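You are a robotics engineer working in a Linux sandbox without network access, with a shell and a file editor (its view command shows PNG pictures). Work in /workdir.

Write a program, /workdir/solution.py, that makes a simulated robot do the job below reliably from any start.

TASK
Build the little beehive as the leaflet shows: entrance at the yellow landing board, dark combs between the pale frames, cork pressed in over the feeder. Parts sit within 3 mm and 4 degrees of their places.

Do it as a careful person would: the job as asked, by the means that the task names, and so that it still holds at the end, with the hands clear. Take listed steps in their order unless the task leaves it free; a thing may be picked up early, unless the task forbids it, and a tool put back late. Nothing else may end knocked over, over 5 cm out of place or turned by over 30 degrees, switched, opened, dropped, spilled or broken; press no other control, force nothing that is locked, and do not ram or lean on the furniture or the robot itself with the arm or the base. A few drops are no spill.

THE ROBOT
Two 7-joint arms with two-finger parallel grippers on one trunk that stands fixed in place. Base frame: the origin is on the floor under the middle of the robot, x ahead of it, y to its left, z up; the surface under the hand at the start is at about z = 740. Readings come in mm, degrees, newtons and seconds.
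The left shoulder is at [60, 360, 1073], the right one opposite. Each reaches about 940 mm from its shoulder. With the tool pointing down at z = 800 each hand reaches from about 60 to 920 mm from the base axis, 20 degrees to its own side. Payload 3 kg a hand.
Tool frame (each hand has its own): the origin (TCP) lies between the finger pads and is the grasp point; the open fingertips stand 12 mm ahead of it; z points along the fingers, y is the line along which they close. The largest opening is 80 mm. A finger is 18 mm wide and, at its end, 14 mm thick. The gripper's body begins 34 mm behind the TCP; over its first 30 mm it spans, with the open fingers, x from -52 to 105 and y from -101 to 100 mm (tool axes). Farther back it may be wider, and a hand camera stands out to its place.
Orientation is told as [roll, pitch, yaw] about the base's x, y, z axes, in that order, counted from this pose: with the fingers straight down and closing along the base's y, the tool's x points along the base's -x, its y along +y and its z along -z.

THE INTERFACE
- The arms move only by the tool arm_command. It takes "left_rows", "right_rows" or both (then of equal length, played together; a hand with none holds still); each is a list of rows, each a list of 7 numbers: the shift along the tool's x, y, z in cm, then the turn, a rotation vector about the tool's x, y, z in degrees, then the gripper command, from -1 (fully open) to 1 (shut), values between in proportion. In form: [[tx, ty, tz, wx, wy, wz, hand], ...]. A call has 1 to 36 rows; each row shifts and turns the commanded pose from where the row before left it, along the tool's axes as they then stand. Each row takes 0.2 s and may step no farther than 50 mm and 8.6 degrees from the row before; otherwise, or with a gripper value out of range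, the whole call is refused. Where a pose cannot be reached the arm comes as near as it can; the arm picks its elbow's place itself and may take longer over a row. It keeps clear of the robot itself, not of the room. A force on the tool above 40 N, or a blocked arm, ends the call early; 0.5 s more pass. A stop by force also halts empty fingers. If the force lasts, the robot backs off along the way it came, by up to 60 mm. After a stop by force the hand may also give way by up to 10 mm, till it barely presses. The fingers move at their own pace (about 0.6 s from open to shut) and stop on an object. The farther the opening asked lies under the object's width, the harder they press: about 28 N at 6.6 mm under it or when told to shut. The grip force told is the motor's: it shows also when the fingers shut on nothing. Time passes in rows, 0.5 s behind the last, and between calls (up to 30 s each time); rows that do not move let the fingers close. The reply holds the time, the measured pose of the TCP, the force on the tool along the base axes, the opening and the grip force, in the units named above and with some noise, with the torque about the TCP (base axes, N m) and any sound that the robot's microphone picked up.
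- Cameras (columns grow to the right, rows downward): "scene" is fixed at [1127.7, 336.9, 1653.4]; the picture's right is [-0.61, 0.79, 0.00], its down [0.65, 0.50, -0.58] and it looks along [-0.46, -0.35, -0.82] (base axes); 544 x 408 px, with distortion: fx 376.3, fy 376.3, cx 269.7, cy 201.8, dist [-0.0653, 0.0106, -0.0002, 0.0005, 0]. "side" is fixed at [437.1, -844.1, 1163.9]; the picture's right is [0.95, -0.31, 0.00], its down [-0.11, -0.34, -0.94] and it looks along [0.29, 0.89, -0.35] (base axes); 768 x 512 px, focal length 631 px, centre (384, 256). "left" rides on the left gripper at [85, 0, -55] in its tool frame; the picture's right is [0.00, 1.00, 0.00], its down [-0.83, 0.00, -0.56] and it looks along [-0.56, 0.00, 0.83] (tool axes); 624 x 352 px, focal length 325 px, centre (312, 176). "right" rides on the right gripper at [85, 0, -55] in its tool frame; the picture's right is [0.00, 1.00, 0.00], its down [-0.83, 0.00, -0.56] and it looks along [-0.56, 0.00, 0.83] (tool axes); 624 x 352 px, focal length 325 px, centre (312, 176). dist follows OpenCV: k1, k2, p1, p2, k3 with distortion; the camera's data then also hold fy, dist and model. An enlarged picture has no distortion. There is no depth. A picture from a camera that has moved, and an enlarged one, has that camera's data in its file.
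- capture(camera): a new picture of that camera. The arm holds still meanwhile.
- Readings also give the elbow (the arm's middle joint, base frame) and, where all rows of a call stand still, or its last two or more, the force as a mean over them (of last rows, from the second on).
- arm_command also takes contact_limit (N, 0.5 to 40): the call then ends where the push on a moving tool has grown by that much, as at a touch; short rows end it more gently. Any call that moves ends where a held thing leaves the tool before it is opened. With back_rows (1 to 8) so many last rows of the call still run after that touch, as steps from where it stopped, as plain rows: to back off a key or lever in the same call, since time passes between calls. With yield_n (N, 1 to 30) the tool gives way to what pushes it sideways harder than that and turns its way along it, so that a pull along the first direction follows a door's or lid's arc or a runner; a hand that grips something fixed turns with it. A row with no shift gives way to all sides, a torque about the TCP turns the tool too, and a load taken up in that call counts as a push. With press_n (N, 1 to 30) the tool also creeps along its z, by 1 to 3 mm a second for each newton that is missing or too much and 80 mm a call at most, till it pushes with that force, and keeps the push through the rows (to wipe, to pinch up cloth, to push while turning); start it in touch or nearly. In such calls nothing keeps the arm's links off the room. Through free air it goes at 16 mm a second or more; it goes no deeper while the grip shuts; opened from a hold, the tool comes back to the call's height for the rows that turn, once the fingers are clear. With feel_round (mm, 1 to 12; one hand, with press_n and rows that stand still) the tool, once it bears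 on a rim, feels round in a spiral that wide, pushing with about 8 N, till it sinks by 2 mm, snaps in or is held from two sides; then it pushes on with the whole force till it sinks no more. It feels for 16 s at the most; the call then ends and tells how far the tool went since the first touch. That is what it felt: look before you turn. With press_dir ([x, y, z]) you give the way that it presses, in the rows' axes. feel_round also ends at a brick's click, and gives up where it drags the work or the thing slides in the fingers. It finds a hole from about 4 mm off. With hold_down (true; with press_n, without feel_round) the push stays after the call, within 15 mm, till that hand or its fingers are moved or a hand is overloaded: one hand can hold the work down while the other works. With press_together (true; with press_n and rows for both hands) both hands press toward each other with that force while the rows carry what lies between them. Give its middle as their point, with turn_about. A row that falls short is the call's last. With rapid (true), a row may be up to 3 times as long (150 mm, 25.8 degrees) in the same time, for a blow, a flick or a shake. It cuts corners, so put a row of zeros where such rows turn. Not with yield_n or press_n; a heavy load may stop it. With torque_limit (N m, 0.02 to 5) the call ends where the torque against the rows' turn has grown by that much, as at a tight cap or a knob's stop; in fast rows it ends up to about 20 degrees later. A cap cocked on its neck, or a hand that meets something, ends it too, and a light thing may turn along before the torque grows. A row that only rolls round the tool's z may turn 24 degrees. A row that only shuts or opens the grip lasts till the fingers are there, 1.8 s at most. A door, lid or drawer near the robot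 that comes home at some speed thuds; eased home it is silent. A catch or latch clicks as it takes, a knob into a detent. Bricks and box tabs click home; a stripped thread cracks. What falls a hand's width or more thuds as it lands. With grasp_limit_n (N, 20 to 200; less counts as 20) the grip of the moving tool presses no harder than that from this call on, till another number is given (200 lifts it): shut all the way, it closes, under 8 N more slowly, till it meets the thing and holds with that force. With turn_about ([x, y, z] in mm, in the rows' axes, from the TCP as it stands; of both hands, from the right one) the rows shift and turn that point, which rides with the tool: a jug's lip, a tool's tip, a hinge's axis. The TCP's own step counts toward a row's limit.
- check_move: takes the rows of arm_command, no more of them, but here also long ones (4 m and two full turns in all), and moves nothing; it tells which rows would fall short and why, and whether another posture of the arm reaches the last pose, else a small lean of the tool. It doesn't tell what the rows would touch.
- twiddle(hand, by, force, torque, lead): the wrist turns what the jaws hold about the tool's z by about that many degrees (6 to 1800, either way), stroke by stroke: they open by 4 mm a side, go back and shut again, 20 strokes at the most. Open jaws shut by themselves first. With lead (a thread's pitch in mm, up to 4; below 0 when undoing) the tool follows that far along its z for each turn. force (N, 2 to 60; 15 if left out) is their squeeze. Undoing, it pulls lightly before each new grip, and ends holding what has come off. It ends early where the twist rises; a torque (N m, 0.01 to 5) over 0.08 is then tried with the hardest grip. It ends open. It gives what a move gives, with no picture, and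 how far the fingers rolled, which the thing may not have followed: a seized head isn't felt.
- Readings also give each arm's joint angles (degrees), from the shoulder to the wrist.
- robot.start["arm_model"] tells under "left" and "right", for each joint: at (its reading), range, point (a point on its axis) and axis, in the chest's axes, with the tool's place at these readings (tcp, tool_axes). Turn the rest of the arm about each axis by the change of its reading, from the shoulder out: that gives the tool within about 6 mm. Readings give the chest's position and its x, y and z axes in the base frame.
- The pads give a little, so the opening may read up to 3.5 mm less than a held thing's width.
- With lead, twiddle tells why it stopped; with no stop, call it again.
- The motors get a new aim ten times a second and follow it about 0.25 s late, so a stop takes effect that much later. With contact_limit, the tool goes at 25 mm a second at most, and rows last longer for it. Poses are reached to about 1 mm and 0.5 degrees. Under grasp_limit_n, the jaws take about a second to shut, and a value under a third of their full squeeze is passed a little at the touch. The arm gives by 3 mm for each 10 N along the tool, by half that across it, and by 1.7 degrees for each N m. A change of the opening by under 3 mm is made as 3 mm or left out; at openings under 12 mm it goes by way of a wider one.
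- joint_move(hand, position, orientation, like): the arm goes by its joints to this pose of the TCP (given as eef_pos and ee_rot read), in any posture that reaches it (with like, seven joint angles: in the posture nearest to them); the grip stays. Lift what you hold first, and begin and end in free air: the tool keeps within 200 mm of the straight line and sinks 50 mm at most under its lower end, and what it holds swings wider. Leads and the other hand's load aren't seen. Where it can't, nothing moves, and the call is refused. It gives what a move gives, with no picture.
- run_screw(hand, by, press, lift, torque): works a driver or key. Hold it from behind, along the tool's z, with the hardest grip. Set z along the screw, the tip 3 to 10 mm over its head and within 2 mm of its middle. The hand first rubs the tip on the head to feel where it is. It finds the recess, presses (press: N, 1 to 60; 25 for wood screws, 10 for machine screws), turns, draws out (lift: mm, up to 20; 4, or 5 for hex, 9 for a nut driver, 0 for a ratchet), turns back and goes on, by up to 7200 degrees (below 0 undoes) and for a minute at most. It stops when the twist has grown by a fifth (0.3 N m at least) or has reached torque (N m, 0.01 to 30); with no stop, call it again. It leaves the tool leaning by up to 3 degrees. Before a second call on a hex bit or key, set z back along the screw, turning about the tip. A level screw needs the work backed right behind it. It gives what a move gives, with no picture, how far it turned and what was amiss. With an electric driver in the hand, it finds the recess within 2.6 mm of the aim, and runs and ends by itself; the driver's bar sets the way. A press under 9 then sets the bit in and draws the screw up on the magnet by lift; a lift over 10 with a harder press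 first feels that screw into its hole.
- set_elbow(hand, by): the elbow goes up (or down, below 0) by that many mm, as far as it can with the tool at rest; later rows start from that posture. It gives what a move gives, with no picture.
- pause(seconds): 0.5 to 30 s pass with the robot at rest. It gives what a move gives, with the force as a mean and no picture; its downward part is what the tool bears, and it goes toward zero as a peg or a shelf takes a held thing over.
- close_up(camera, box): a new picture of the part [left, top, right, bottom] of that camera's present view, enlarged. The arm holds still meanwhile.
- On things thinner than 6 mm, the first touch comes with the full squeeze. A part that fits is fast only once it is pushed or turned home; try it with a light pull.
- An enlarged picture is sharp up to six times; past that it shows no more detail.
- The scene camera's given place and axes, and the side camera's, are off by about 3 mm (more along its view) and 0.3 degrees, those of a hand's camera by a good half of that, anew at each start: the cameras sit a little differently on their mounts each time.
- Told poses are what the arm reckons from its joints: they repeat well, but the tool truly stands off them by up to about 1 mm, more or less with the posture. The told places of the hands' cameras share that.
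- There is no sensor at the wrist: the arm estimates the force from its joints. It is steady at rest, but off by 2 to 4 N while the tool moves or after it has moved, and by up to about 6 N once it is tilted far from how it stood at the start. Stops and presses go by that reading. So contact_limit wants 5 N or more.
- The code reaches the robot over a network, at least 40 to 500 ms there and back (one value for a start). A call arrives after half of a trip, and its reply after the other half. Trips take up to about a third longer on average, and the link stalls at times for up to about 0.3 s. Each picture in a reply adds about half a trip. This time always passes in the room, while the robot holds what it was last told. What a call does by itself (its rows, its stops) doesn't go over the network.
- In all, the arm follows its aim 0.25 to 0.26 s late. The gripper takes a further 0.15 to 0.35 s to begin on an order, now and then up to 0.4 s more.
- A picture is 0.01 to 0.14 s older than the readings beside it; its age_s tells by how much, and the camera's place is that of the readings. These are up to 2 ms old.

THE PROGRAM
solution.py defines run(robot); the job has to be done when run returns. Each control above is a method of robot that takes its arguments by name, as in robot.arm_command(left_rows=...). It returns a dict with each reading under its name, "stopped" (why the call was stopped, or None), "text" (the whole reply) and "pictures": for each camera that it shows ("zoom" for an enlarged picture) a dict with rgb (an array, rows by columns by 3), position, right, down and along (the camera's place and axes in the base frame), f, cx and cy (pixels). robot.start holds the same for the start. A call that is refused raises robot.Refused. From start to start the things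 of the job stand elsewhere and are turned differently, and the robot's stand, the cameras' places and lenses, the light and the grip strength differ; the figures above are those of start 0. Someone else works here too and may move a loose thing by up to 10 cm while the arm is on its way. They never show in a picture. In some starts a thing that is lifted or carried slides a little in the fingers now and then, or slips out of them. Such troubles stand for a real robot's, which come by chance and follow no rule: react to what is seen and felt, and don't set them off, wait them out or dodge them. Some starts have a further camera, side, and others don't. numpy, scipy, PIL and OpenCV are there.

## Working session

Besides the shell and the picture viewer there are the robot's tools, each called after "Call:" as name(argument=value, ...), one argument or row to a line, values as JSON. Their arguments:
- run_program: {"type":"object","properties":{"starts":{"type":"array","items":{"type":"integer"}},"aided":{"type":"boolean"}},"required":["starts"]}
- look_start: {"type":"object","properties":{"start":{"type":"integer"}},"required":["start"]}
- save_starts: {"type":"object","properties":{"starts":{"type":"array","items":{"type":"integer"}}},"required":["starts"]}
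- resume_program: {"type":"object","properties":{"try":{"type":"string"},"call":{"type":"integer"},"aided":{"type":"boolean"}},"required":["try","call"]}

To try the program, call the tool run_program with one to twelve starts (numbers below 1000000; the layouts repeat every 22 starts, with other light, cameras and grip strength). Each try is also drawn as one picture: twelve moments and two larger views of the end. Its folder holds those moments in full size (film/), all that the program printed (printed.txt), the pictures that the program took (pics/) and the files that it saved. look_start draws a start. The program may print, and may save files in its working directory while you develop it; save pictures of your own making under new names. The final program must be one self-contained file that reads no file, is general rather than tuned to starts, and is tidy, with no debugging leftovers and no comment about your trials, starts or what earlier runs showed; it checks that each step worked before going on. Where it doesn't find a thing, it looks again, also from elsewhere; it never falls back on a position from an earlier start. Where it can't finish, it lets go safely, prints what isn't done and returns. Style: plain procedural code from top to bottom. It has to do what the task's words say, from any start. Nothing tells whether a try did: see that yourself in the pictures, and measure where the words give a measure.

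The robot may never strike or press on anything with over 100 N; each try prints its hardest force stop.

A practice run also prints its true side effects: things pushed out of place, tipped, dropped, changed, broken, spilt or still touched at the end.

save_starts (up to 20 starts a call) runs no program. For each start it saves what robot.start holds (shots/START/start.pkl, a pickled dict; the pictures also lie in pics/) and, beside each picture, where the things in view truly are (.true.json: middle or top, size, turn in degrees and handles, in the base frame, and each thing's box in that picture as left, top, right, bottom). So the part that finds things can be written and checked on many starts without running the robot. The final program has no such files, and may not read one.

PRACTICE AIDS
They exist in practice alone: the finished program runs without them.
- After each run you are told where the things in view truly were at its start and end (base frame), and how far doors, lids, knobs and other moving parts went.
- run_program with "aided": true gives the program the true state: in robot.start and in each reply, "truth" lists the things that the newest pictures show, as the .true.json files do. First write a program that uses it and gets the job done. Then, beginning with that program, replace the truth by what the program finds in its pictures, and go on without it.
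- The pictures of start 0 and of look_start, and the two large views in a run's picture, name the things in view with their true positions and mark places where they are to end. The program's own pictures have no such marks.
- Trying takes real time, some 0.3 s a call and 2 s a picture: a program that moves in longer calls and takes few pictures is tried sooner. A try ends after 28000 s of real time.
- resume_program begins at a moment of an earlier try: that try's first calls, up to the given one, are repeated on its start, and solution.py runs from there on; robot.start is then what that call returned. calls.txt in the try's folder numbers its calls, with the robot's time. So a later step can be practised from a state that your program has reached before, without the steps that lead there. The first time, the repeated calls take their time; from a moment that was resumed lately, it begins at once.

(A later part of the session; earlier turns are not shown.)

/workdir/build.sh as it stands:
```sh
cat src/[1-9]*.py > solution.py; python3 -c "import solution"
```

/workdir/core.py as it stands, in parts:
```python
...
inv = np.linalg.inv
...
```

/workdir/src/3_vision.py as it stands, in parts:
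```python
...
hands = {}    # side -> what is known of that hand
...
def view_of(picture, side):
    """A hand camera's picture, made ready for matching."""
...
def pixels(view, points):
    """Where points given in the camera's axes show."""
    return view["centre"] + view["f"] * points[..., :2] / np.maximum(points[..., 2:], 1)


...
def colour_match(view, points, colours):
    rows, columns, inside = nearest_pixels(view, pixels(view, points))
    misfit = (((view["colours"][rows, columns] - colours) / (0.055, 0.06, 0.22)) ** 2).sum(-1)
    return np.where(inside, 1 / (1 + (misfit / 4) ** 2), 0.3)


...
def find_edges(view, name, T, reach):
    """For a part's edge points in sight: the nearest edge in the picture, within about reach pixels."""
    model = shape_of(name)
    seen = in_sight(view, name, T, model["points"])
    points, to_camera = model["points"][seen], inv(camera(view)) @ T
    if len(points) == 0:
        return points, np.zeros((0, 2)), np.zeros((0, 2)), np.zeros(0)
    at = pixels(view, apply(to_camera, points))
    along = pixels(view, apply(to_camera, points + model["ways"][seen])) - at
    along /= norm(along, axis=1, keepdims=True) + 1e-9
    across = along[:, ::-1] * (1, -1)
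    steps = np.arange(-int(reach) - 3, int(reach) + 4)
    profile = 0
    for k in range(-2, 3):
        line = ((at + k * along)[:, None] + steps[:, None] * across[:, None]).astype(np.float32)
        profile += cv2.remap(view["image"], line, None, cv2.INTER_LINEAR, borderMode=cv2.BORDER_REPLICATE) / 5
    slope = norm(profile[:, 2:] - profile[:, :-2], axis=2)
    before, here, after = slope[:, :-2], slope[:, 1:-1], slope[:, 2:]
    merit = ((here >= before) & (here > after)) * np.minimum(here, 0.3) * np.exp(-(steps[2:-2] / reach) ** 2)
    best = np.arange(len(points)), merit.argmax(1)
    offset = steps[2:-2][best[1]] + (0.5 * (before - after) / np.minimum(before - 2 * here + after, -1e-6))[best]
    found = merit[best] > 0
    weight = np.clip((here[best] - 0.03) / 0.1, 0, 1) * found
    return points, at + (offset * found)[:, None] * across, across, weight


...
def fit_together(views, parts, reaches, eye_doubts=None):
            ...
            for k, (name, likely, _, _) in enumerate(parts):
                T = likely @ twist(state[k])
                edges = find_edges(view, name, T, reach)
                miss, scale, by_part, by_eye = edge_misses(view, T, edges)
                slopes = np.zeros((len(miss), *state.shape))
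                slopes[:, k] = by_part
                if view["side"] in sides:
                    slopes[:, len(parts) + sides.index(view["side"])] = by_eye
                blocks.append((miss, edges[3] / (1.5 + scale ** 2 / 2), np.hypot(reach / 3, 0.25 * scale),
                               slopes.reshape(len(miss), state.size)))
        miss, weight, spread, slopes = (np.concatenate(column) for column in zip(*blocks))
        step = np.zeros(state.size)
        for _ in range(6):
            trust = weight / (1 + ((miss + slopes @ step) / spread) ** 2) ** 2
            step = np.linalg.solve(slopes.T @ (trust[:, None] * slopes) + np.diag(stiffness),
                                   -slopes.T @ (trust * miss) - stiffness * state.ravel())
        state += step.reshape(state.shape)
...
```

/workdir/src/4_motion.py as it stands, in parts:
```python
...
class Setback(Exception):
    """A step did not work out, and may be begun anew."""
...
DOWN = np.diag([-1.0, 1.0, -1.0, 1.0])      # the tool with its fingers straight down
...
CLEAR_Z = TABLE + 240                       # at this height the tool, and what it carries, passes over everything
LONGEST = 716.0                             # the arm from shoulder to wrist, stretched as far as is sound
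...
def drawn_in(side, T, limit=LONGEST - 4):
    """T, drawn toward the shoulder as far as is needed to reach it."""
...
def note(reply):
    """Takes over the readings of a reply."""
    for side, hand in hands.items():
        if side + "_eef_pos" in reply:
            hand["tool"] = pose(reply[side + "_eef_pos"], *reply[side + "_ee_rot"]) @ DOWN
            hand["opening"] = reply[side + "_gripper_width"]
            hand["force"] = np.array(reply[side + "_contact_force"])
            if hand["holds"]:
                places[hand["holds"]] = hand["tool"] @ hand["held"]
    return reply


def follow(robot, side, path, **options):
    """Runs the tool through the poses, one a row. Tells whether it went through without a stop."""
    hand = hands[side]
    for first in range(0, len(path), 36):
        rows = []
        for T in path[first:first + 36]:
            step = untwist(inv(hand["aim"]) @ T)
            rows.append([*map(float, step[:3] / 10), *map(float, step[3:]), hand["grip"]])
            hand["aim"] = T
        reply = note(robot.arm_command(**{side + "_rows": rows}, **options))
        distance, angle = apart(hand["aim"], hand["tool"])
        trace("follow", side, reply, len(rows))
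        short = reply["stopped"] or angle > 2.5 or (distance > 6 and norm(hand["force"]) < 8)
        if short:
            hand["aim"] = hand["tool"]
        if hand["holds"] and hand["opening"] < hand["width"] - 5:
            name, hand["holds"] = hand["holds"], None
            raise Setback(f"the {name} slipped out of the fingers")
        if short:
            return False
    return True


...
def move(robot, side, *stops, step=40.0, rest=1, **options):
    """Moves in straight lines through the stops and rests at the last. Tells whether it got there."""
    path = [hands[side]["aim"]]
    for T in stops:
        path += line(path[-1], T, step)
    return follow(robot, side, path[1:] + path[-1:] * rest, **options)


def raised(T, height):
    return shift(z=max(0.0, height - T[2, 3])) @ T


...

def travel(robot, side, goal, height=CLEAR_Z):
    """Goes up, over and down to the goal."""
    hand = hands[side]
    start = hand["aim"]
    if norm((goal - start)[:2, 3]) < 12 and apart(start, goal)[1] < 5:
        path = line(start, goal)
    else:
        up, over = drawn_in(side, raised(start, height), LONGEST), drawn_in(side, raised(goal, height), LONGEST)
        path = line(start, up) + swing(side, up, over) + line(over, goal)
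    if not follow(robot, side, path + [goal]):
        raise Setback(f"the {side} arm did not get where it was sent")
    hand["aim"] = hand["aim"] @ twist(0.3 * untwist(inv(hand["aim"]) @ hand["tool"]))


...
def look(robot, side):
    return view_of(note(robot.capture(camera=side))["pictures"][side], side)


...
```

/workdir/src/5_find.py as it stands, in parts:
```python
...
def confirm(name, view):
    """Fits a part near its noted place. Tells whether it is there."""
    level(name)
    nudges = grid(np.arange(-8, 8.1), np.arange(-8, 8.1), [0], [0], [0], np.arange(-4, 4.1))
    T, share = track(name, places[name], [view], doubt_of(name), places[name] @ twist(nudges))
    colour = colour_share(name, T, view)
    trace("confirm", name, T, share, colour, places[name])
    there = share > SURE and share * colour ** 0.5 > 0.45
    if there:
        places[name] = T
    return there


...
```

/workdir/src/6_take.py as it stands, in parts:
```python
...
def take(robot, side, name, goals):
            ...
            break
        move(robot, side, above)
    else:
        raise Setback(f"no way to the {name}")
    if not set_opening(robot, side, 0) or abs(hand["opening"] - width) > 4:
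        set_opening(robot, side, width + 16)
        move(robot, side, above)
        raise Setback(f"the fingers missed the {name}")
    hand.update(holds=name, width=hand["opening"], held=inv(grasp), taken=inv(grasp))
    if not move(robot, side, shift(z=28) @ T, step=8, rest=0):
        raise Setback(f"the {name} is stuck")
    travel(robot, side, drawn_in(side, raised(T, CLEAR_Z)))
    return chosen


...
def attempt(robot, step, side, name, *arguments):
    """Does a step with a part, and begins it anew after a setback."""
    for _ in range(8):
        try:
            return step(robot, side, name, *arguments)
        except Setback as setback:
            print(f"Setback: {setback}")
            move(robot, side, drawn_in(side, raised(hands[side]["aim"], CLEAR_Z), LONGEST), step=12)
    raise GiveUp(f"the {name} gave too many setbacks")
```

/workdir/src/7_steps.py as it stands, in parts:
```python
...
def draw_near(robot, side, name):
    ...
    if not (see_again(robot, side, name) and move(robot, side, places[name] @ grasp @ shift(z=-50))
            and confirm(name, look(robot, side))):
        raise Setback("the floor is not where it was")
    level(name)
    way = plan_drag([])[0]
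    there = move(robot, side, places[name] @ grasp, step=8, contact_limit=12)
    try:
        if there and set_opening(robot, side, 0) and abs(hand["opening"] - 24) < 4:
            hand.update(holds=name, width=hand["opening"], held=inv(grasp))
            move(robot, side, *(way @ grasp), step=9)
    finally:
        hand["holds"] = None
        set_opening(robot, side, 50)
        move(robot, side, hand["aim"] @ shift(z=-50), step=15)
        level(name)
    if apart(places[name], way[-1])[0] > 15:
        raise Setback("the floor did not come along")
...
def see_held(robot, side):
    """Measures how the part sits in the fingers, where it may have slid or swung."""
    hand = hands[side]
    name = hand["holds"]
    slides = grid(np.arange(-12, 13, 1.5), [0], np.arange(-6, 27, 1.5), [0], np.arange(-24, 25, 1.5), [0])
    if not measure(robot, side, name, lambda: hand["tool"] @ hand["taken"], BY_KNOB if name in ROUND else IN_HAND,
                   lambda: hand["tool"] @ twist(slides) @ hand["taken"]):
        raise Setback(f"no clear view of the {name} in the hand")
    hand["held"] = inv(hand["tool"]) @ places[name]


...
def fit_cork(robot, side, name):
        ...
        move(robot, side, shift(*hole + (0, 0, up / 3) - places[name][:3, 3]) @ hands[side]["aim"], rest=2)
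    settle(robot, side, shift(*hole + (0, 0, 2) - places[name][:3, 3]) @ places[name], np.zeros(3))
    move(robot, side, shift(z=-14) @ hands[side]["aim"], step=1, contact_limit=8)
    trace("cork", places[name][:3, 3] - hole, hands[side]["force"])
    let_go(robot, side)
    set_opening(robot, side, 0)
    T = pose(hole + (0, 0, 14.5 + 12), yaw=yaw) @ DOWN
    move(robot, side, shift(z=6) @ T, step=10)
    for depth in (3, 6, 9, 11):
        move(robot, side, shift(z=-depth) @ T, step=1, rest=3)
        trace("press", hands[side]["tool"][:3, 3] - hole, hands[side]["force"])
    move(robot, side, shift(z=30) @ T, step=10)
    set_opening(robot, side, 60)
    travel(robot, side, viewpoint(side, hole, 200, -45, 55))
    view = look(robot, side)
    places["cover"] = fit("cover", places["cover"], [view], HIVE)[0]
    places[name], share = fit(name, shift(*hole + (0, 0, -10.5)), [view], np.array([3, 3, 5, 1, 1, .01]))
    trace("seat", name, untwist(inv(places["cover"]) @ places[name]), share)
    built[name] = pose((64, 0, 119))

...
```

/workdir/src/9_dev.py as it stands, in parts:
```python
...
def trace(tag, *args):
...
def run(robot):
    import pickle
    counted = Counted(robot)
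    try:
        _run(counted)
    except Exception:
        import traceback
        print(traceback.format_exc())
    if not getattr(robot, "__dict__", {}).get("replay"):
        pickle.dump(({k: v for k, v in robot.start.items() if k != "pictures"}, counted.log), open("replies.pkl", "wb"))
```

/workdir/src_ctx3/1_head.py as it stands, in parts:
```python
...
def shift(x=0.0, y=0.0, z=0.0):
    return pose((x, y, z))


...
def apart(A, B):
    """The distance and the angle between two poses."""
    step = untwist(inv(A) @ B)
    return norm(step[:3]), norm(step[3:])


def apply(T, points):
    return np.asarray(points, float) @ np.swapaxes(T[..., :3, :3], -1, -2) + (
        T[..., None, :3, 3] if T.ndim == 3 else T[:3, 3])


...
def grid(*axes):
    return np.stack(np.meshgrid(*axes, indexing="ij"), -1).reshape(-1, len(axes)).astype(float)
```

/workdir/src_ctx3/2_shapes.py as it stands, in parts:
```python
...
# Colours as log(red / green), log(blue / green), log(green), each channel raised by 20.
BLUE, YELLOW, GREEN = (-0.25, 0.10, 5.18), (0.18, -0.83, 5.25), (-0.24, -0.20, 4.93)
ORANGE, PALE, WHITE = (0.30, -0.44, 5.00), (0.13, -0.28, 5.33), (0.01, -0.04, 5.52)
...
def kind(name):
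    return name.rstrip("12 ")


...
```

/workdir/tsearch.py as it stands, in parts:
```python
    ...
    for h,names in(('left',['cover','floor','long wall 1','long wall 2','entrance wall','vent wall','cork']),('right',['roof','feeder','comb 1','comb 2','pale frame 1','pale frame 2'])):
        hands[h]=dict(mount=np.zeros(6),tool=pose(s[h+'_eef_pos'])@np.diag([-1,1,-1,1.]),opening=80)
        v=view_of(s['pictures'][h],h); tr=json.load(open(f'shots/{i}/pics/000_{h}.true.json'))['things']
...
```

```bash
cd /workdir && cp -r src src_ctx4 && python3 - <<'E'
import re
def sub(f,a,b):
    s=open(f).read(); assert s.count(a)==1,(f,a,s.count(a)); open(f,'w').write(s.replace(a,b))
# 1 reach per point
sub('src/3_vision.py','''    """For a part's edge points in sight: the nearest edge in the picture, within about reach pixels."""''',
 '''    """For a part's edge points in sight: the nearest edge in the picture, within about reach pixels (more if near)."""''')
sub('src/3_vision.py','''    steps = np.arange(-int(reach) - 3, int(reach) + 4)
''','''    reach = reach * np.clip(view["f"] / apply(to_camera, points)[:, 2:] / 2, 1, 2.5)
    steps = np.arange(-int(reach.max()) - 3, int(reach.max()) + 4)
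''')
sub('src/3_vision.py','''np.hypot(reach / 3, 0.25 * scale),''','''np.hypot(reach / 3, 0.25 * scale) * np.clip(scale / 2, 1, reach / 1.5),''')
# 5 colours
sub('src/2_shapes.py','(0.18, -0.83, 5.25)','(0.17, -0.75, 5.25)')
sub('src/3_vision.py','''    misfit = (((view["colours"][rows, columns] - colours) / (0.055, 0.06, 0.22)) ** 2).sum(-1)
''','''    spread = np.hypot((0.05, 0.05, 0.22), np.multiply(colours, (0.1, 0.13, 0)))
    misfit = (((view["colours"][rows, columns] - colours) / spread) ** 2).sum(-1)
''')
sub('src/5_find.py','''    nudges = grid(np.arange(-8, 8.1), np.arange(-8, 8.1), [0], [0], [0], np.arange(-4, 4.1))''',
'''    nudges = grid(np.arange(-24, 24.1, 1.5), np.arange(-8, 8.1), [0], [0], [0], np.arange(-4, 4.1))''')
# 2 slips, 3 posture
sub('src/4_motion.py','''            hand["force"] = np.array(reply[side + "_contact_force"])
''','''            hand["force"] = np.array(reply[side + "_contact_force"])
            hand["joints"] = np.array(reply[side + "_joint angles"])
            hand["heard"] = reply.get("heard", "")
''')
sub('src/4_motion.py','''def follow(robot''','''def check_holds():
    for hand in hands.values():
        if hand["holds"] and hand["opening"] < 4:
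            name, hand["holds"] = hand["holds"], None
            raise Setback(f"the {name} slipped out of the fingers")


def follow(robot''')
sub('src/4_motion.py','''        if hand["holds"] and hand["opening"] < hand["width"] - 5:
            name, hand["holds"] = hand["holds"], None
            raise Setback(f"the {name} slipped out of the fingers")
''','''        check_holds()
''')
sub('src/4_motion.py','''def travel(robot, side, goal, height=CLEAR_Z):
    """Goes up, over and down to the goal."""
    hand = hands[side]
    start = hand["aim"]
''','''def unwind(robot, side, goal):
    """Takes an empty hand high over the goal by the joints, so that the arm is back in its first posture."""
    hand = hands[side]
    move(robot, side, drawn_in(side, raised(hand["aim"], CLEAR_Z + 110), LONGEST), rest=0)
    T = drawn_in(side, raised(goal, CLEAR_Z + 110), LONGEST - 15)
    turn = Rotation.from_matrix((T @ DOWN)[:3, :3]).as_euler("xyz", degrees=True)
    try:
        reply = note(robot.joint_move(hand=side, position=T[:3, 3].tolist(), orientation=turn.tolist(), like=hand["posture"]))
        hand["aim"] = hand["tool"] if reply["stopped"] else T
        trace("follow", side, reply, 0)
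    except robot.Refused as refusal:
        trace("refused", refusal)


def travel(robot, side, goal, height=CLEAR_Z):
    """Goes up, over and down to the goal."""
    hand = hands[side]
    wound_up = abs(hand["joints"] - hand["posture"])[[0, 2]].max() > 40
    if wound_up and not hand["holds"] and apart(hand["aim"], goal)[0] > 150:
        unwind(robot, side, goal)
    start = hand["aim"]
''')
sub('src/4_motion.py','''    return view_of(note(robot.capture(camera=side))["pictures"][side], side)''','''    reply = note(robot.capture(camera=side))
    check_holds()
    return view_of(reply["pictures"][side], side)''')
sub('src/6_take.py','''hand.update(holds=name, width=hand["opening"], held=inv(grasp), taken=inv(grasp))''','''hand.update(holds=name, held=inv(grasp), taken=inv(grasp))''')
sub('src/7_steps.py','''hand.update(holds=name, width=hand["opening"], held=inv(grasp))''','''hand.update(holds=name, held=inv(grasp))''')
sub('src/6_take.py','''    for _ in range(8):
        try:
            return step(robot, side, name, *arguments)
        except Setback as setback:
            print(f"Setback: {setback}")
            move(robot, side, drawn_in(side, raised(hands[side]["aim"], CLEAR_Z), LONGEST), step=12)
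''','''    for again in range(8):
        try:
            if again:
                move(robot, side, drawn_in(side, raised(hands[side]["aim"], CLEAR_Z), LONGEST), step=12)
            return step(robot, side, name, *arguments)
        except Setback as setback:
            print(f"Setback: {setback}")
''')
sub('src/7_steps.py','''    slides = grid(np.arange(-12''','''    if kind(name) == "long wall" and hand["opening"] < 12:      # the pads have left the rail
        hand["taken"][1, 3] = 0
    slides = grid(np.arange(-12''')
sub('src/7_steps.py','''        hand["aim"] = hand["tool"]
    try:''','''        hand["aim"], hand["posture"] = hand["tool"], hand["joints"].tolist()
    try:''')
# 4 cork
sub('src/7_steps.py','''    for depth in (3, 6, 9, 11):
        move(robot, side, shift(z=-depth) @ T, step=1, rest=3)
        trace("press", hands[side]["tool"][:3, 3] - hole, hands[side]["force"])
''','''    for depth in range(6, 28, 3):
        pressed = move(robot, side, shift(z=-depth) @ T, step=1, rest=3)
        trace("press", hands[side]["tool"][:3, 3] - hole, hands[side]["force"])
        if "snap" in hands[side]["heard"] or not pressed or hands[side]["force"][2] > 34:
            break
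''')
E
sed -i 's/hands\[h\]=dict(mount=np.zeros(6),/hands[h]=dict(mount=np.zeros(6),/' tsearch.py; sh build.sh; python3 tsearch.py 0 1 2 3 4 5 6 7 8 9 10 11 2>&1 | sed 's/ [0-9.]*s//g' | cut -c1-200
```

```text
0 cover q0.58 e3,-1 | floor q0.47 e2,-2 | long w q0.60 e3,0 | long w q0.27 e16,-0 | entran q0.59 e2,180 | vent w q0.82 e3,180 | cork q0.80 e1,-131
0 roof q0.85 e2,180 | feeder q0.64 e2,0 | comb 1 q0.99 e2,0 | comb 2 q0.87 e2,0 | pale f q0.81 e2,-180 | pale f q0.73 e2,-180
1 cover q0.68 e3,-1 | floor q0.78 e1,0 | long w q0.75 e1,-0 | long w q0.69 e2,-0 | entran q0.90 e2,180 | vent w q0.84 e2,-1 | cork q0.80 e3,-124
1 roof q0.75 e3,180 | feeder q0.70 e3,180 | comb 1 q0.81 e2,-180 | comb 2 q0.69 e3,0 | pale f q0.77 e3,180 | pale f q0.65 e3,-0
2 cover q0.72 e2,0 | floor q0.78 e2,0 | long w q0.75 e2,1 | long w q0.75 e1,1 | entran q0.82 e2,-180 | vent w q0.84 e1,0 | cork q0.87 e1,-60
2 roof q0.75 e2,-0 | feeder q0.57 e2,-180 | comb 1 q0.76 e1,-180 | comb 2 q0.71 e1,0 | pale f q0.73 e2,-180 | pale f q0.69 e2,0
3 cover q0.79 e1,1 | floor q0.37 e10,2 | long w q0.77 e1,0 | long w q0.81 e1,0 | entran q0.81 e0,-0 | vent w q0.96 e1,-0 | cork q0.69 e0,132
3 roof q0.74 e4,0 | feeder q0.94 e3,0 | comb 1 q0.79 e2,0 | comb 2 q0.72 e3,-179 | pale f q0.77 e3,0 | pale f q0.68 e3,-180
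4 cover q0.78 e2,0 | floor q0.66 e3,0 | long w q0.63 e3,0 | long w q0.63 e4,-0 | entran q0.74 e2,179 | vent w q0.97 e3,0 | cork q0.68 e2,-170
4 roof q0.76 e2,-0 | feeder q0.33 e386,34 | comb 1 q0.76 e1,-180 | comb 2 q0.67 e1,1 | pale f q0.25 e187,86 | pale f q0.25 e187,86
5 cover q0.75 e2,0 | floor q0.70 e2,0 | long w q0.77 e1,0 | long w q0.70 e0,0 | entran q0.91 e1,-180 | vent w q0.79 e1,0 | cork q0.79 e2,144
5 roof q0.74 e2,-0 | feeder q0.66 e2,-0 | comb 1 q0.84 e2,0 | comb 2 q0.69 e3,180 | pale f q0.78 e2,-180 | pale f q0.82 e2,-0
6 cover q0.66 e1,-0 | floor q0.77 e2,-0 | long w q0.64 e2,0 | long w q0.56 e2,-4 | entran q0.77 e2,180 | vent w q0.87 e2,180 | cork q0.88 e1,-4
6 roof q0.75 e1,0 | feeder q0.81 e1,-180 | comb 1 q0.82 e1,180 | comb 2 q0.62 e1,0 | pale f q0.70 e1,-0 | pale f q0.67 e2,180
7 cover q0.71 e2,0 | floor q0.73 e1,0 | long w q0.76 e2,0 | long w q0.70 e2,0 | entran q0.80 e2,180 | vent w q0.81 e1,180 | cork q0.82 e0,-19
7 roof q0.75 e3,0 | feeder q0.71 e2,0 | comb 1 q0.92 e3,0 | comb 2 q0.80 e3,-180 | pale f q0.80 e3,-180 | pale f q0.81 e3,180
8 cover q0.73 e3,0 | floor q0.77 e4,0 | long w q0.62 e2,-0 | long w q0.63 e2,-0 | entran q0.93 e2,-0 | vent w q0.92 e1,180 | cork q0.85 e2,-86
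8 roof q0.86 e2,180 | feeder q0.19 e476,-143 | comb 1 q0.99 e3,-180 | comb 2 q0.86 e2,-180 | pale f q0.74 e2,-180 | pale f q0.82 e2,-180
9 cover q0.84 e2,-0 | floor q0.79 e1,-0 | long w q0.74 e2,-0 | long w q0.71 e1,-0 | entran q0.85 e2,179 | vent w q0.78 e2,-1 | cork q0.76 e1,135
9 roof q0.51 e4,0 | feeder q0.72 e3,0 | comb 1 q0.71 e4,-179 | comb 2 q0.57 e3,1 | pale f q0.65 e3,-180 | pale f q0.55 e3,-179
10 cover q0.69 e1,-1 | floor q0.71 e1,-0 | long w q0.64 e1,-0 | long w q0.64 e1,-0 | entran q0.72 e1,-0 | vent w q0.85 e1,-180 | cork q0.83 e2,-98
10 roof q0.75 e1,-0 | feeder q0.71 e1,-0 | comb 1 q0.89 e1,-0 | comb 2 q0.70 e0,180 | pale f q0.84 e1,-0 | pale f q0.83 e1,-0
11 cover q0.71 e0,0 | floor q0.60 e1,0 | long w q0.67 e1,1 | long w q0.69 e1,0 | entran q0.73 e1,-180 | vent w q0.38 e44,0 | cork q0.85 e1,177
11 roof q0.19 e146,148 | feeder q0.13 e192,39 | comb 1 q0.19 e192,-121 | comb 2 q0.19 e192,-121 | pale f q0.79 e4,-1 | pale f q0.30 e14,-40
```

Call:
run_program(
  starts=[47,51],
)

```text
start 47: the program ran to its end; ended at 830 s after 376 calls; force stops 0; side effects: none; picture: runs/018_start47/film.png
truly, at the start (base frame, mm): hive floor middle [878.0, 11.0, 802.0], turned -95.0 degrees; long wall middle [720.0, 320.0, 802.0], turned 102.0 degrees; long wall middle [771.0, 331.0, 802.0], turned 102.0 degrees; entrance wall middle [622.0, 300.0, 802.0], turned -78.0 degrees; vent wall middle [673.0, 310.0, 802.0], turned -78.0 degrees; foundation frame middle [612.0, -369.0, 794.0], turned -1.0 degrees; comb frame middle [614.0, -219.0, 794.0], turned -1.0 degrees; comb frame middle [614.0, -169.0, 794.0], turned -1.0 degrees; foundation frame middle [613.0, -319.0, 794.0], turned -1.0 degrees; frame feeder middle [613.0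, -269.0, 794.0], turned -1.0 degrees; inner cover middle [673.0, 21.0, 757.0], turned -87.0 degrees; hive roof middle [832.0, -304.0, 780.0], turned -109.0 degrees; cork middle [608.0, 184.0, 752.0], turned -84.0 degrees; slotted stand middle [613.0, -269.0, 754.0], turned -1.0 degrees; slotted stand middle [698.0, 316.0, 754.0], turned -78.0 degrees
truly, at the end (base frame, mm): hive floor middle [669.0, 17.0, 802.0], turned -99.0 degrees; long wall middle [604.0, 8.0, 812.0], turned -99.0 degrees; long wall middle [728.0, -12.0, 812.0], turned 81.0 degrees; entrance wall middle [681.0, 94.0, 812.0], turned -9.0 degrees; vent wall middle [650.0, -97.0, 812.0], turned -9.0 degrees; foundation frame middle [661.0, -33.0, 812.0], turned -9.0 degrees; comb frame middle [670.0, 29.0, 812.0], turned -9.0 degrees; comb frame middle [666.0, -2.0, 812.0], turned -9.0 degrees; foundation frame middle [675.0, 62.0, 812.0], turned -9.0 degrees; frame feeder middle [657.0, -65.0, 812.0], turned -9.0 degrees; inner cover middle [667.0, -1.0, 876.0], turned -99.0 degrees; hive roof middle [666.0, -1.0, 893.0], turned -99.0 degrees; cork middle [657.0, -65.0, 873.0], turned -69.0 degrees
2 [ 831.2 -305.1  740.     0.     0.    71.7]
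  #358 t791.7 r n8 [ 831.2 -304.7  817.1   -0.    -0.1   71.9] err [-0.1  0.4  0.8 -0.  -0.1 -0.2] F [-1.7  0.7 -0.5] w 32.2 
  #359 t793.3 r n1 [ 831.2 -304.7  817.3    0.    -0.1   71.8] err [-0.1  0.4  0.6 -0.  -0.1 -0.1] F [-1.7  0.5 -0.6] w 15.8 
  #360 t795.0 r n4 [ 831.5 -304.9  845.4   -0.    -0.1   71.9] err [ 0.   0.   0.5 -0.  -0.1 -0.2] F [-0.8 -1.  -3.9] w 15.8 
  #361 t797.6 r n8 [ 831.2 -304.5  979.4   -0.    -0.1   71.9] err [-0.3  0.4  0.6 -0.  -0.1 -0.2] F [-1.4  0.8 -3.1] w 15.8 
  #362 t801.5 r n15 [665.7  -0.6 983.6   0.1  -0.1  81.2] err [-0.  -0.2  0.3 -0.1 -0.1  0. ] F [-0.3 -0.1 -2.8] w 15.8 
#364 hive left [664.9  -1.1 739.7  -0.   -0.  -98.9] 0.89
#364 measure roof [ 0.42  0.05  0.53  0.04  0.14 -0.03] 0.88 each [1.   0.89 0.   0.91] [665.2  -1.1 739.8  -0.    0.  -98.9] [-0.09  0.03 -0.13  0.   -0.03 -0.  ] [-0.05  0.33 -0.49 -0.02  0.03 -0.02]
  #365 t805.4 r n2 [665.1  -1.5 958.2   0.1  -0.1  81.2] err [-0.2 -0.   0.1 -0.1  0.  -0.1] F [ 1.2  1.1 -3. ] w 15.8 
#367 hive left [665.   -1.1 739.7  -0.    0.  -99. ] 0.91
#367 measure roof [ 0.4   0.08  0.36  0.07  0.14 -0.01] 0.94 each [1.   0.92 0.   0.92] [665.6  -1.4 739.9  -0.    0.  -98.9] [-0.14  0.04 -0.16  0.   -0.03  0.  ] [-0.04  0.15 -0.28 -0.07  0.04 -0.02]
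  #368 t809.2 r n3 [665.8  -2.1 951.    0.1  -0.1  81.2] err [ 0.1 -0.3  0.5 -0.2  0.1 -0.1] F [-0.8 -0.5 -4. ] w 15.8 
  #369 t813.5 r n16 [665.8  -1.5 930.3   0.   -0.1  81.2] err [-0.5 -0.2 -0.8 -0.1  0.1 -0.1] F [-0.3 -0.7  0.7] w 15.8 
#369 down [ 0.46 -0.13 -0.21  0.06  0.05  0.12]
  #370 t815.0 r n1 [665.8  -2.  928.9   0.   -0.1  81.2] err [-0.  -0.3  0.6 -0.1  0.1 -0.1] F [ 0.3 -1.3  0. ] w 27.8 
  #371 t816.8 r n4 [665.7  -2.1 959.3   0.   -0.1  81.2] err [ 0.1 -0.2  0.2 -0.1  0.1 -0.1] F [-1.5  0.3 -1.7] w 27.8 
  #372 t818.3 r n3 [ 665.    -2.  1009.2    0.    -0.1   81.2] err [ 0.1  0.5  0.8 -0.1  0.1 -0.1] F [-1.3 -1.6 -0.3] w 27.8 
#374 hive left [664.9  -1.  739.7   0.    0.  -98.9] 0.92
#374 measure roof [ 0.04 -0.67 -0.25  0.08  0.07  0.04] 0.95 each [0.96 0.95 0.   0.93] [665.1  -0.8 739.9   0.    0.  -98.9] [-0.04 -0.02 -0.17  0.   -0.01  0.01] [ 0.02  0.27 -0.98 -0.04  0.04 -0.05]
#374 seat roof 0.94
  #375 t825.0 l n17 [ 469.8  520.2 1131.     0.1    0.1    0.1] err [ 0.2  0.2 -1.  -0.1  0.1 -0.1] F [-0.1 -1.6 -0.9] w 80.0 
  #376 t830.0 r n20 [ 468.5 -519.6 1129.1    0.1   -0.3   -0.2] err [ 1.5  0.4  0.9 -0.1 -0.3  0.2] F [ 0.4  0.7 -1.5] w 27.8

start 51: the program ran to its end; ended at 820 s after 383 calls; force stops 0; side effects: none; picture: runs/018_start51/film.png
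truly, at the start (base frame, mm): hive floor middle [878.0, 16.0, 802.0], turned -96.0 degrees; long wall middle [781.0, 331.0, 802.0], turned 126.0 degrees; long wall middle [823.0, 362.0, 802.0], turned 126.0 degrees; entrance wall middle [700.0, 272.0, 802.0], turned -54.0 degrees; vent wall middle [742.0, 303.0, 802.0], turned -54.0 degrees; foundation frame middle [608.0, -413.0, 794.0], turned -3.0 degrees; comb frame middle [615.0, -263.0, 794.0], turned -3.0 degrees; comb frame middle [618.0, -213.0, 794.0], turned -3.0 degrees; foundation frame middle [610.0, -363.0, 794.0], turned -3.0 degrees; frame feeder middle [613.0, -313.0, 794.0], turned -3.0 degrees; inner cover middle [696.0, 5.0, 757.0], turned -90.0 degrees; hive roof middle [841.0, -308.0, 780.0], turned -106.0 degrees; cork middle [612.0, 175.0, 752.0], turned -101.0 degrees; slotted stand middle [763.0, 318.0, 754.0], turned -54.0 degrees; slotted stand middle [613.0, -313.0, 754.0], turned -3.0 degrees
truly, at the end (base frame, mm): hive floor middle [669.0, 8.0, 802.0], turned -100.0 degrees; long wall middle [604.0, 0.0, 812.0], turned -100.0 degrees; long wall middle [727.0, -23.0, 812.0], turned 80.0 degrees; entrance wall middle [683.0, 84.0, 812.0], turned -10.0 degrees; vent wall middle [649.0, -106.0, 812.0], turned -10.0 degrees; foundation frame middle [677.0, 52.0, 812.0], turned -10.0 degrees; comb frame middle [665.0, -12.0, 812.0], turned -10.0 degrees; comb frame middle [671.0, 20.0, 812.0], turned -10.0 degrees; foundation frame middle [659.0, -42.0, 812.0], turned -10.0 degrees; frame feeder middle [655.0, -75.0, 812.0], turned -10.0 degrees; inner cover middle [665.0, -10.0, 876.0], turned -101.0 degrees; hive roof middle [665.0, -10.0, 893.0], turned -100.0 degrees; cork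 middle [653.0, -73.0, 873.0], turned -73.0 degrees
    0.    74.1]
  #365 t782.4 r n8 [ 840.5 -310.3  817.8    0.2    0.    74.3] err [ 0.3  0.   0.1 -0.2  0.  -0.2] F [-0.5  0.3 -1.7] w 32.1 
  #366 t783.9 r n1 [ 840.5 -310.3  817.8    0.2    0.    74.3] err [ 0.3  0.   0.1 -0.2  0.  -0.2] F [-0.1  0.2 -1.3] w 15.9 
  #367 t785.6 r n4 [ 840.7 -310.1  845.8    0.2    0.    74.3] err [ 0.  -0.1  0.1 -0.2  0.  -0.2] F [-1.4 -0.4 -3.5] w 15.9 
  #368 t788.1 r n8 [ 840.6 -310.3  979.6    0.2    0.    74.3] err [ 0.3 -0.1  0.4 -0.2  0.  -0.2] F [-0.6  0.1 -3.3] w 15.9 
  #369 t792.0 r n15 [666.2 -11.2 983.6   0.1  -0.2  79.3] err [-0.  -0.2  0.3 -0.1 -0.2  0.2] F [-0.2 -1.2 -3.3] w 15.9 
#371 hive left [ 665.   -10.1  739.9    0.    -0.  -100.3] 0.89
#371 measure roof [ 1.37  0.04 -0.23 -0.08  0.17 -0.03] 0.95 each [0.99 0.91 0.   0.91] [ 664.9  -10.7  739.9    0.     0.  -100.4] [-0.02  0.02 -0.07  0.    0.02 -0.01] [ 0.08  0.38 -0.08 -0.01 -0.06 -0.  ]
  #372 t795.5 r n2 [664.9 -12.8 958.6   0.1  -0.2  79.8] err [ 0.4 -0.3  0.5 -0.  -0.  -0.1] F [-0.3  0.9 -4.7] w 15.9 
#374 hive left [ 665.1  -10.2  739.9    0.     0.  -100.3] 0.90
#374 measure roof [ 1.4   0.   -0.11 -0.09  0.2  -0.05] 0.84 each [1.   0.88 0.   0.91] [ 664.9  -11.   739.9    0.     0.  -100.4] [ 0.01  0.04 -0.14  0.01  0.03  0.  ] [ 0.03  0.28 -0.18 -0.03 -0.07 -0.02]
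  #375 t799.3 r n3 [665.2 -12.5 951.8   0.1  -0.2  79.8] err [-0.3 -0.5  0.2 -0.   0.  -0.1] F [ 0.1 -0.3 -2.8] w 15.9 
  #376 t803.4 r n16 [664.8 -12.2 930.6   0.1   0.   79.8] err [-0.5 -0.  -0.6 -0.   0.2 -0.1] F [-1.2 -0.8  1.8] w 15.9 
#376 down [ 0.21  0.03 -0.37  0.02  0.22  0.11]
  #377 t805.3 r n1 [664.5 -12.2 930.7   0.1  -0.1  79.8] err [-0.5  0.3 -0.7 -0.   0.1 -0.1] F [-1.8  0.1 -0.3] w 27.9 
  #378 t807.0 r n4 [664.4 -12.6 959.1   0.1   0.   79.8] err [-0.   0.3  0.9 -0.   0.2 -0.1] F [ 0.1 -1.4 -0.9] w 27.9 
  #379 t808.5 r n3 [ 664.9  -13.1 1008.9    0.1    0.    79.8] err [ 0.4 -0.3  1.1 -0.   0.2 -0.1] F [-1.4 -0.6 -0.8] w 27.9 
#381 hive left [ 665.   -10.2  739.9    0.     0.  -100.3] 0.86
#381 measure roof [-0.1   0.37 -0.46  0.03  0.17  0.05] 0.92 each [0.95 0.92 0.   0.87] [ 665.1  -11.1  739.9    0.     0.  -100.3] [ 0.04  0.02 -0.16 -0.    0.02 -0.02] [ 0.18  0.18  0.07 -0.05 -0.08 -0.01]
#381 seat roof 1.02
  #382 t814.9 l n17 [ 470.5  520.6 1129.8   -0.2    0.1    0.2] err [-0.5  0.6  0.2  0.2  0.1 -0.2] F [2.5 1.5 1.4] w 80.1 
  #383 t819.8 r n20 [ 469.8 -519.4 1129.3    0.1   -0.2   -0. ] err [ 0.2  0.6  0.7 -0.1 -0.2 -0. ] F [0.2 0.8 0. ] w 27.9
```

```bash
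cd /workdir && grep -H "heard\|Setback\|refused\|Stopped\| n0 " runs/018_*/printed.txt | cut -c1-200; grep -H "#[0-9]* seat\|entered" runs/018_*/printed.txt | cut -c1-120
```

```text
runs/018_start47/printed.txt:  #78 t221.0 l n0 [ 766.9  330.8 1089.8    0.    -0.2  -78. ] err [ 1.6  0.5  0.2  0.1 -0.2 -0.1] F [-0.4 -1.6  0.7] w 31.8 
runs/018_start47/printed.txt:  #107 t284.2 l n0 [ 618.8  298.3 1090.1    0.3    0.1  -78.3] err [ 0.4 -0.3 -0.1 -0.   0.1  0.1] F [ 0.1 -1.7  0.3] w 24.8 
runs/018_start47/printed.txt:  #161 t402.9 r n0 [ 615.  -271.2 1089.3    0.     0.1    0.7] err [-0.5 -0.   0.7 -0.1  0.1 -0. ] F [-1.8  0.  -0.6] w 39.2 
runs/018_start47/printed.txt:  #299 t674.7 l n0 [ 680.7  581.  1089.8   -0.1    0.3    0.4] err [-0.2  0.5  0.2  0.1  0.3 -0.2] F [-1.  -2.2 -0.2] w 42.0 
runs/018_start47/printed.txt:  #348 t767.0 l n6 [656.8 -64.5 897.4   0.3  -0.2 -44.9] err [  0.    0.2 -12.   -0.3  -0.2  -0.1] F [-7.9  2.6 20.9] w 0.0  heard: snap
runs/018_start51/printed.txt:  #80 t220.1 l n0 [ 811.3  360.4 1090.4    0.     0.1  -53.2] err [ 0.6  0.4 -0.4  0.1  0.1 -0.2] F [0.3 1.1 1.9] w 31.8 
runs/018_start51/printed.txt:  #166 t399.6 r n0 [ 609.7 -312.  1089.8    0.     0.    -3. ] err [ 0.2 -0.2  0.2 -0.1 -0.   0.1] F [-0.3  0.7  0.2] w 38.7 
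runs/018_start51/printed.txt:  #355 t757.8 l n6 [654.5 -74.7 897.2   0.   -0.3 -44.9] err [ -1.    0.4 -17.6  -0.   -0.3  -0.1] F [-7.3  8.2 30.2] w 0.0  heard: snap
runs/018_start47/printed.txt:#70 entered [-1.47  1.72 91.12  0.01 -0.02 -0.2 ]
runs/018_start47/printed.txt:#76 seat long wall 1 1.06
runs/018_start47/printed.txt:#98 entered [ 0.27  0.47 91.39  0.08  0.05 -0.07]
runs/018_start47/printed.txt:#104 seat long wall 2 0.86
runs/018_start47/printed.txt:#126 entered [ 0.01 -0.4  91.21  0.1   0.28 -0.11]
runs/018_start47/printed.txt:#132 seat entrance wall 0.38
runs/018_start47/printed.txt:#152 entered [-0.43 -0.05 91.39 -0.09  0.02 -0.14]
runs/018_start47/printed.txt:#158 seat vent wall 0.62
runs/018_start47/printed.txt:#182 entered [ 0.48  0.56  9.59  0.02  0.07 -0.01]
runs/018_start47/printed.txt:#187 seat feeder 1.70
runs/018_start47/printed.txt:#209 entered [-0.17  0.64  9.09  0.01  0.01  0.01]
runs/018_start47/printed.txt:#214 seat comb 1 1.46
runs/018_start47/printed.txt:#236 entered [ 0.41  0.18  9.74  0.01  0.17 -0.04]
runs/018_start47/printed.txt:#241 seat comb 2 1.78
runs/018_start47/printed.txt:#265 entered [ 0.08 -0.61 10.21  0.   -0.06  0.23]
runs/018_start47/printed.txt:#270 seat pale frame 1 1.55
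runs/018_start47/printed.txt:#291 entered [ 1.11 -0.12  9.29  0.2  -0.13 -0.31]
runs/018_start47/printed.txt:#296 seat pale frame 2 1.63
runs/018_start47/printed.txt:#320 seat cover 1.75
runs/018_start47/printed.txt:#352 seat cork [63.5  -0.47  1.55 -0.01 -0.22 99.07] 0.97
runs/018_start47/printed.txt:#374 seat roof 0.94
runs/018_start51/printed.txt:#72 entered [-2.07  2.54 90.52 -0.11 -0.29  0.09]
runs/018_start51/printed.txt:#78 seat long wall 1 0.55
runs/018_start51/printed.txt:#102 entered [ 0.02  0.62 91.37  0.1   0.   -0.19]
runs/018_start51/printed.txt:#108 seat long wall 2 0.65
runs/018_start51/printed.txt:#129 entered [-0.35  0.63 91.21 -0.22  0.14  0.16]
runs/018_start51/printed.txt:#135 seat entrance wall 0.47
runs/018_start51/printed.txt:#157 entered [ 0.48 -0.24 90.72 -0.01  0.24  0.17]
runs/018_start51/printed.txt:#163 seat vent wall 0.80
runs/018_start51/printed.txt:#187 entered [ 0.36  1.01  9.79 -0.04 -0.08 -0.11]
runs/018_start51/printed.txt:#192 seat feeder 2.26
runs/018_start51/printed.txt:#213 entered [ 0.59  0.07  9.37  0.12 -0.04 -0.03]
runs/018_start51/printed.txt:#218 seat comb 1 1.56
runs/018_start51/printed.txt:#242 entered [ 0.43 -0.24  9.7   0.21 -0.35 -0.04]
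runs/018_start51/printed.txt:#247 seat comb 2 1.57
runs/018_start51/printed.txt:#270 entered [ 0.88 -0.21 11.57  0.   -0.1  -0.11]
runs/018_start51/printed.txt:#275 seat pale frame 1 1.57
runs/018_start51/printed.txt:#299 entered [-0.11 -0.1   9.41 -0.    0.04 -0.29]
runs/018_start51/printed.txt:#304 seat pale frame 2 1.61
runs/018_start51/printed.txt:#326 seat cover 0.98
runs/018_start51/printed.txt:#359 seat cork [ 63.77   0.27   0.88  -0.01  -0.34 100.49] 0.95
runs/018_start51/printed.txt:#381 seat roof 1.02
```

View /workdir/runs/018_start47/film.png

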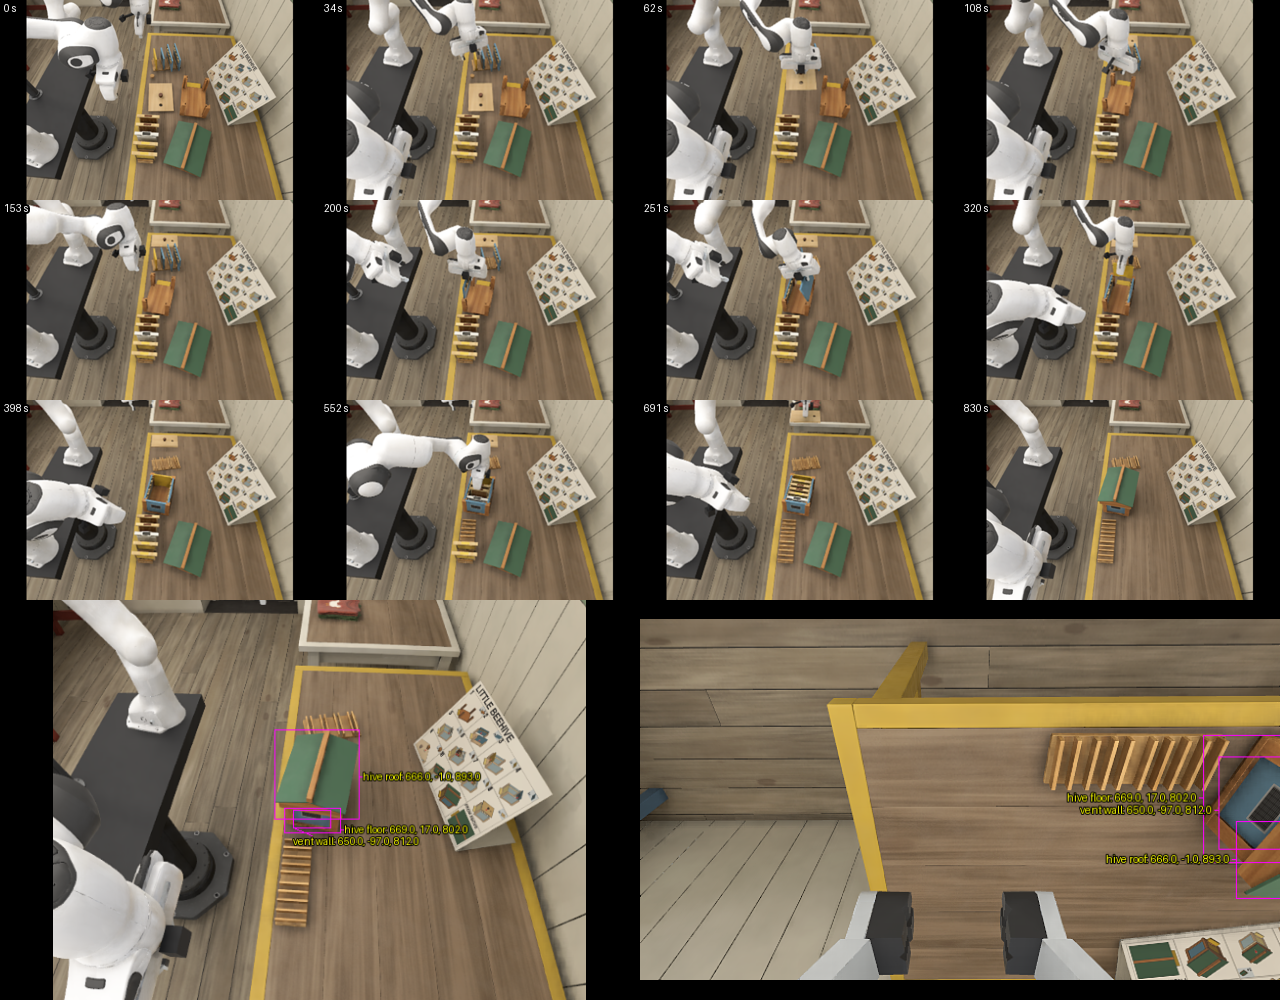

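```bash
cd /workdir && python3 - <<'E'
def sub(f,a,b):
    s=open(f).read(); assert s.count(a)==1,(f,a,s.count(a)); open(f,'w').write(s.replace(a,b))
sub('src/7_steps.py','range(6, 28, 3)','range(6, 34, 3)')
sub('src/7_steps.py',''' or not pressed or hands[side]["force"][2] > 34:''',''' or not pressed:''')
sub('src/9_dev.py','''    if not getattr(robot, "__dict__", {}).get("replay"):''','''    print("." * 2000)
    if not getattr(robot, "__dict__", {}).get("replay"):''')
sub('src/9_dev.py','''print("." * 2000)''','''print(" " * 2400)''')
E
sh build.sh
```

```text
(no output)
```

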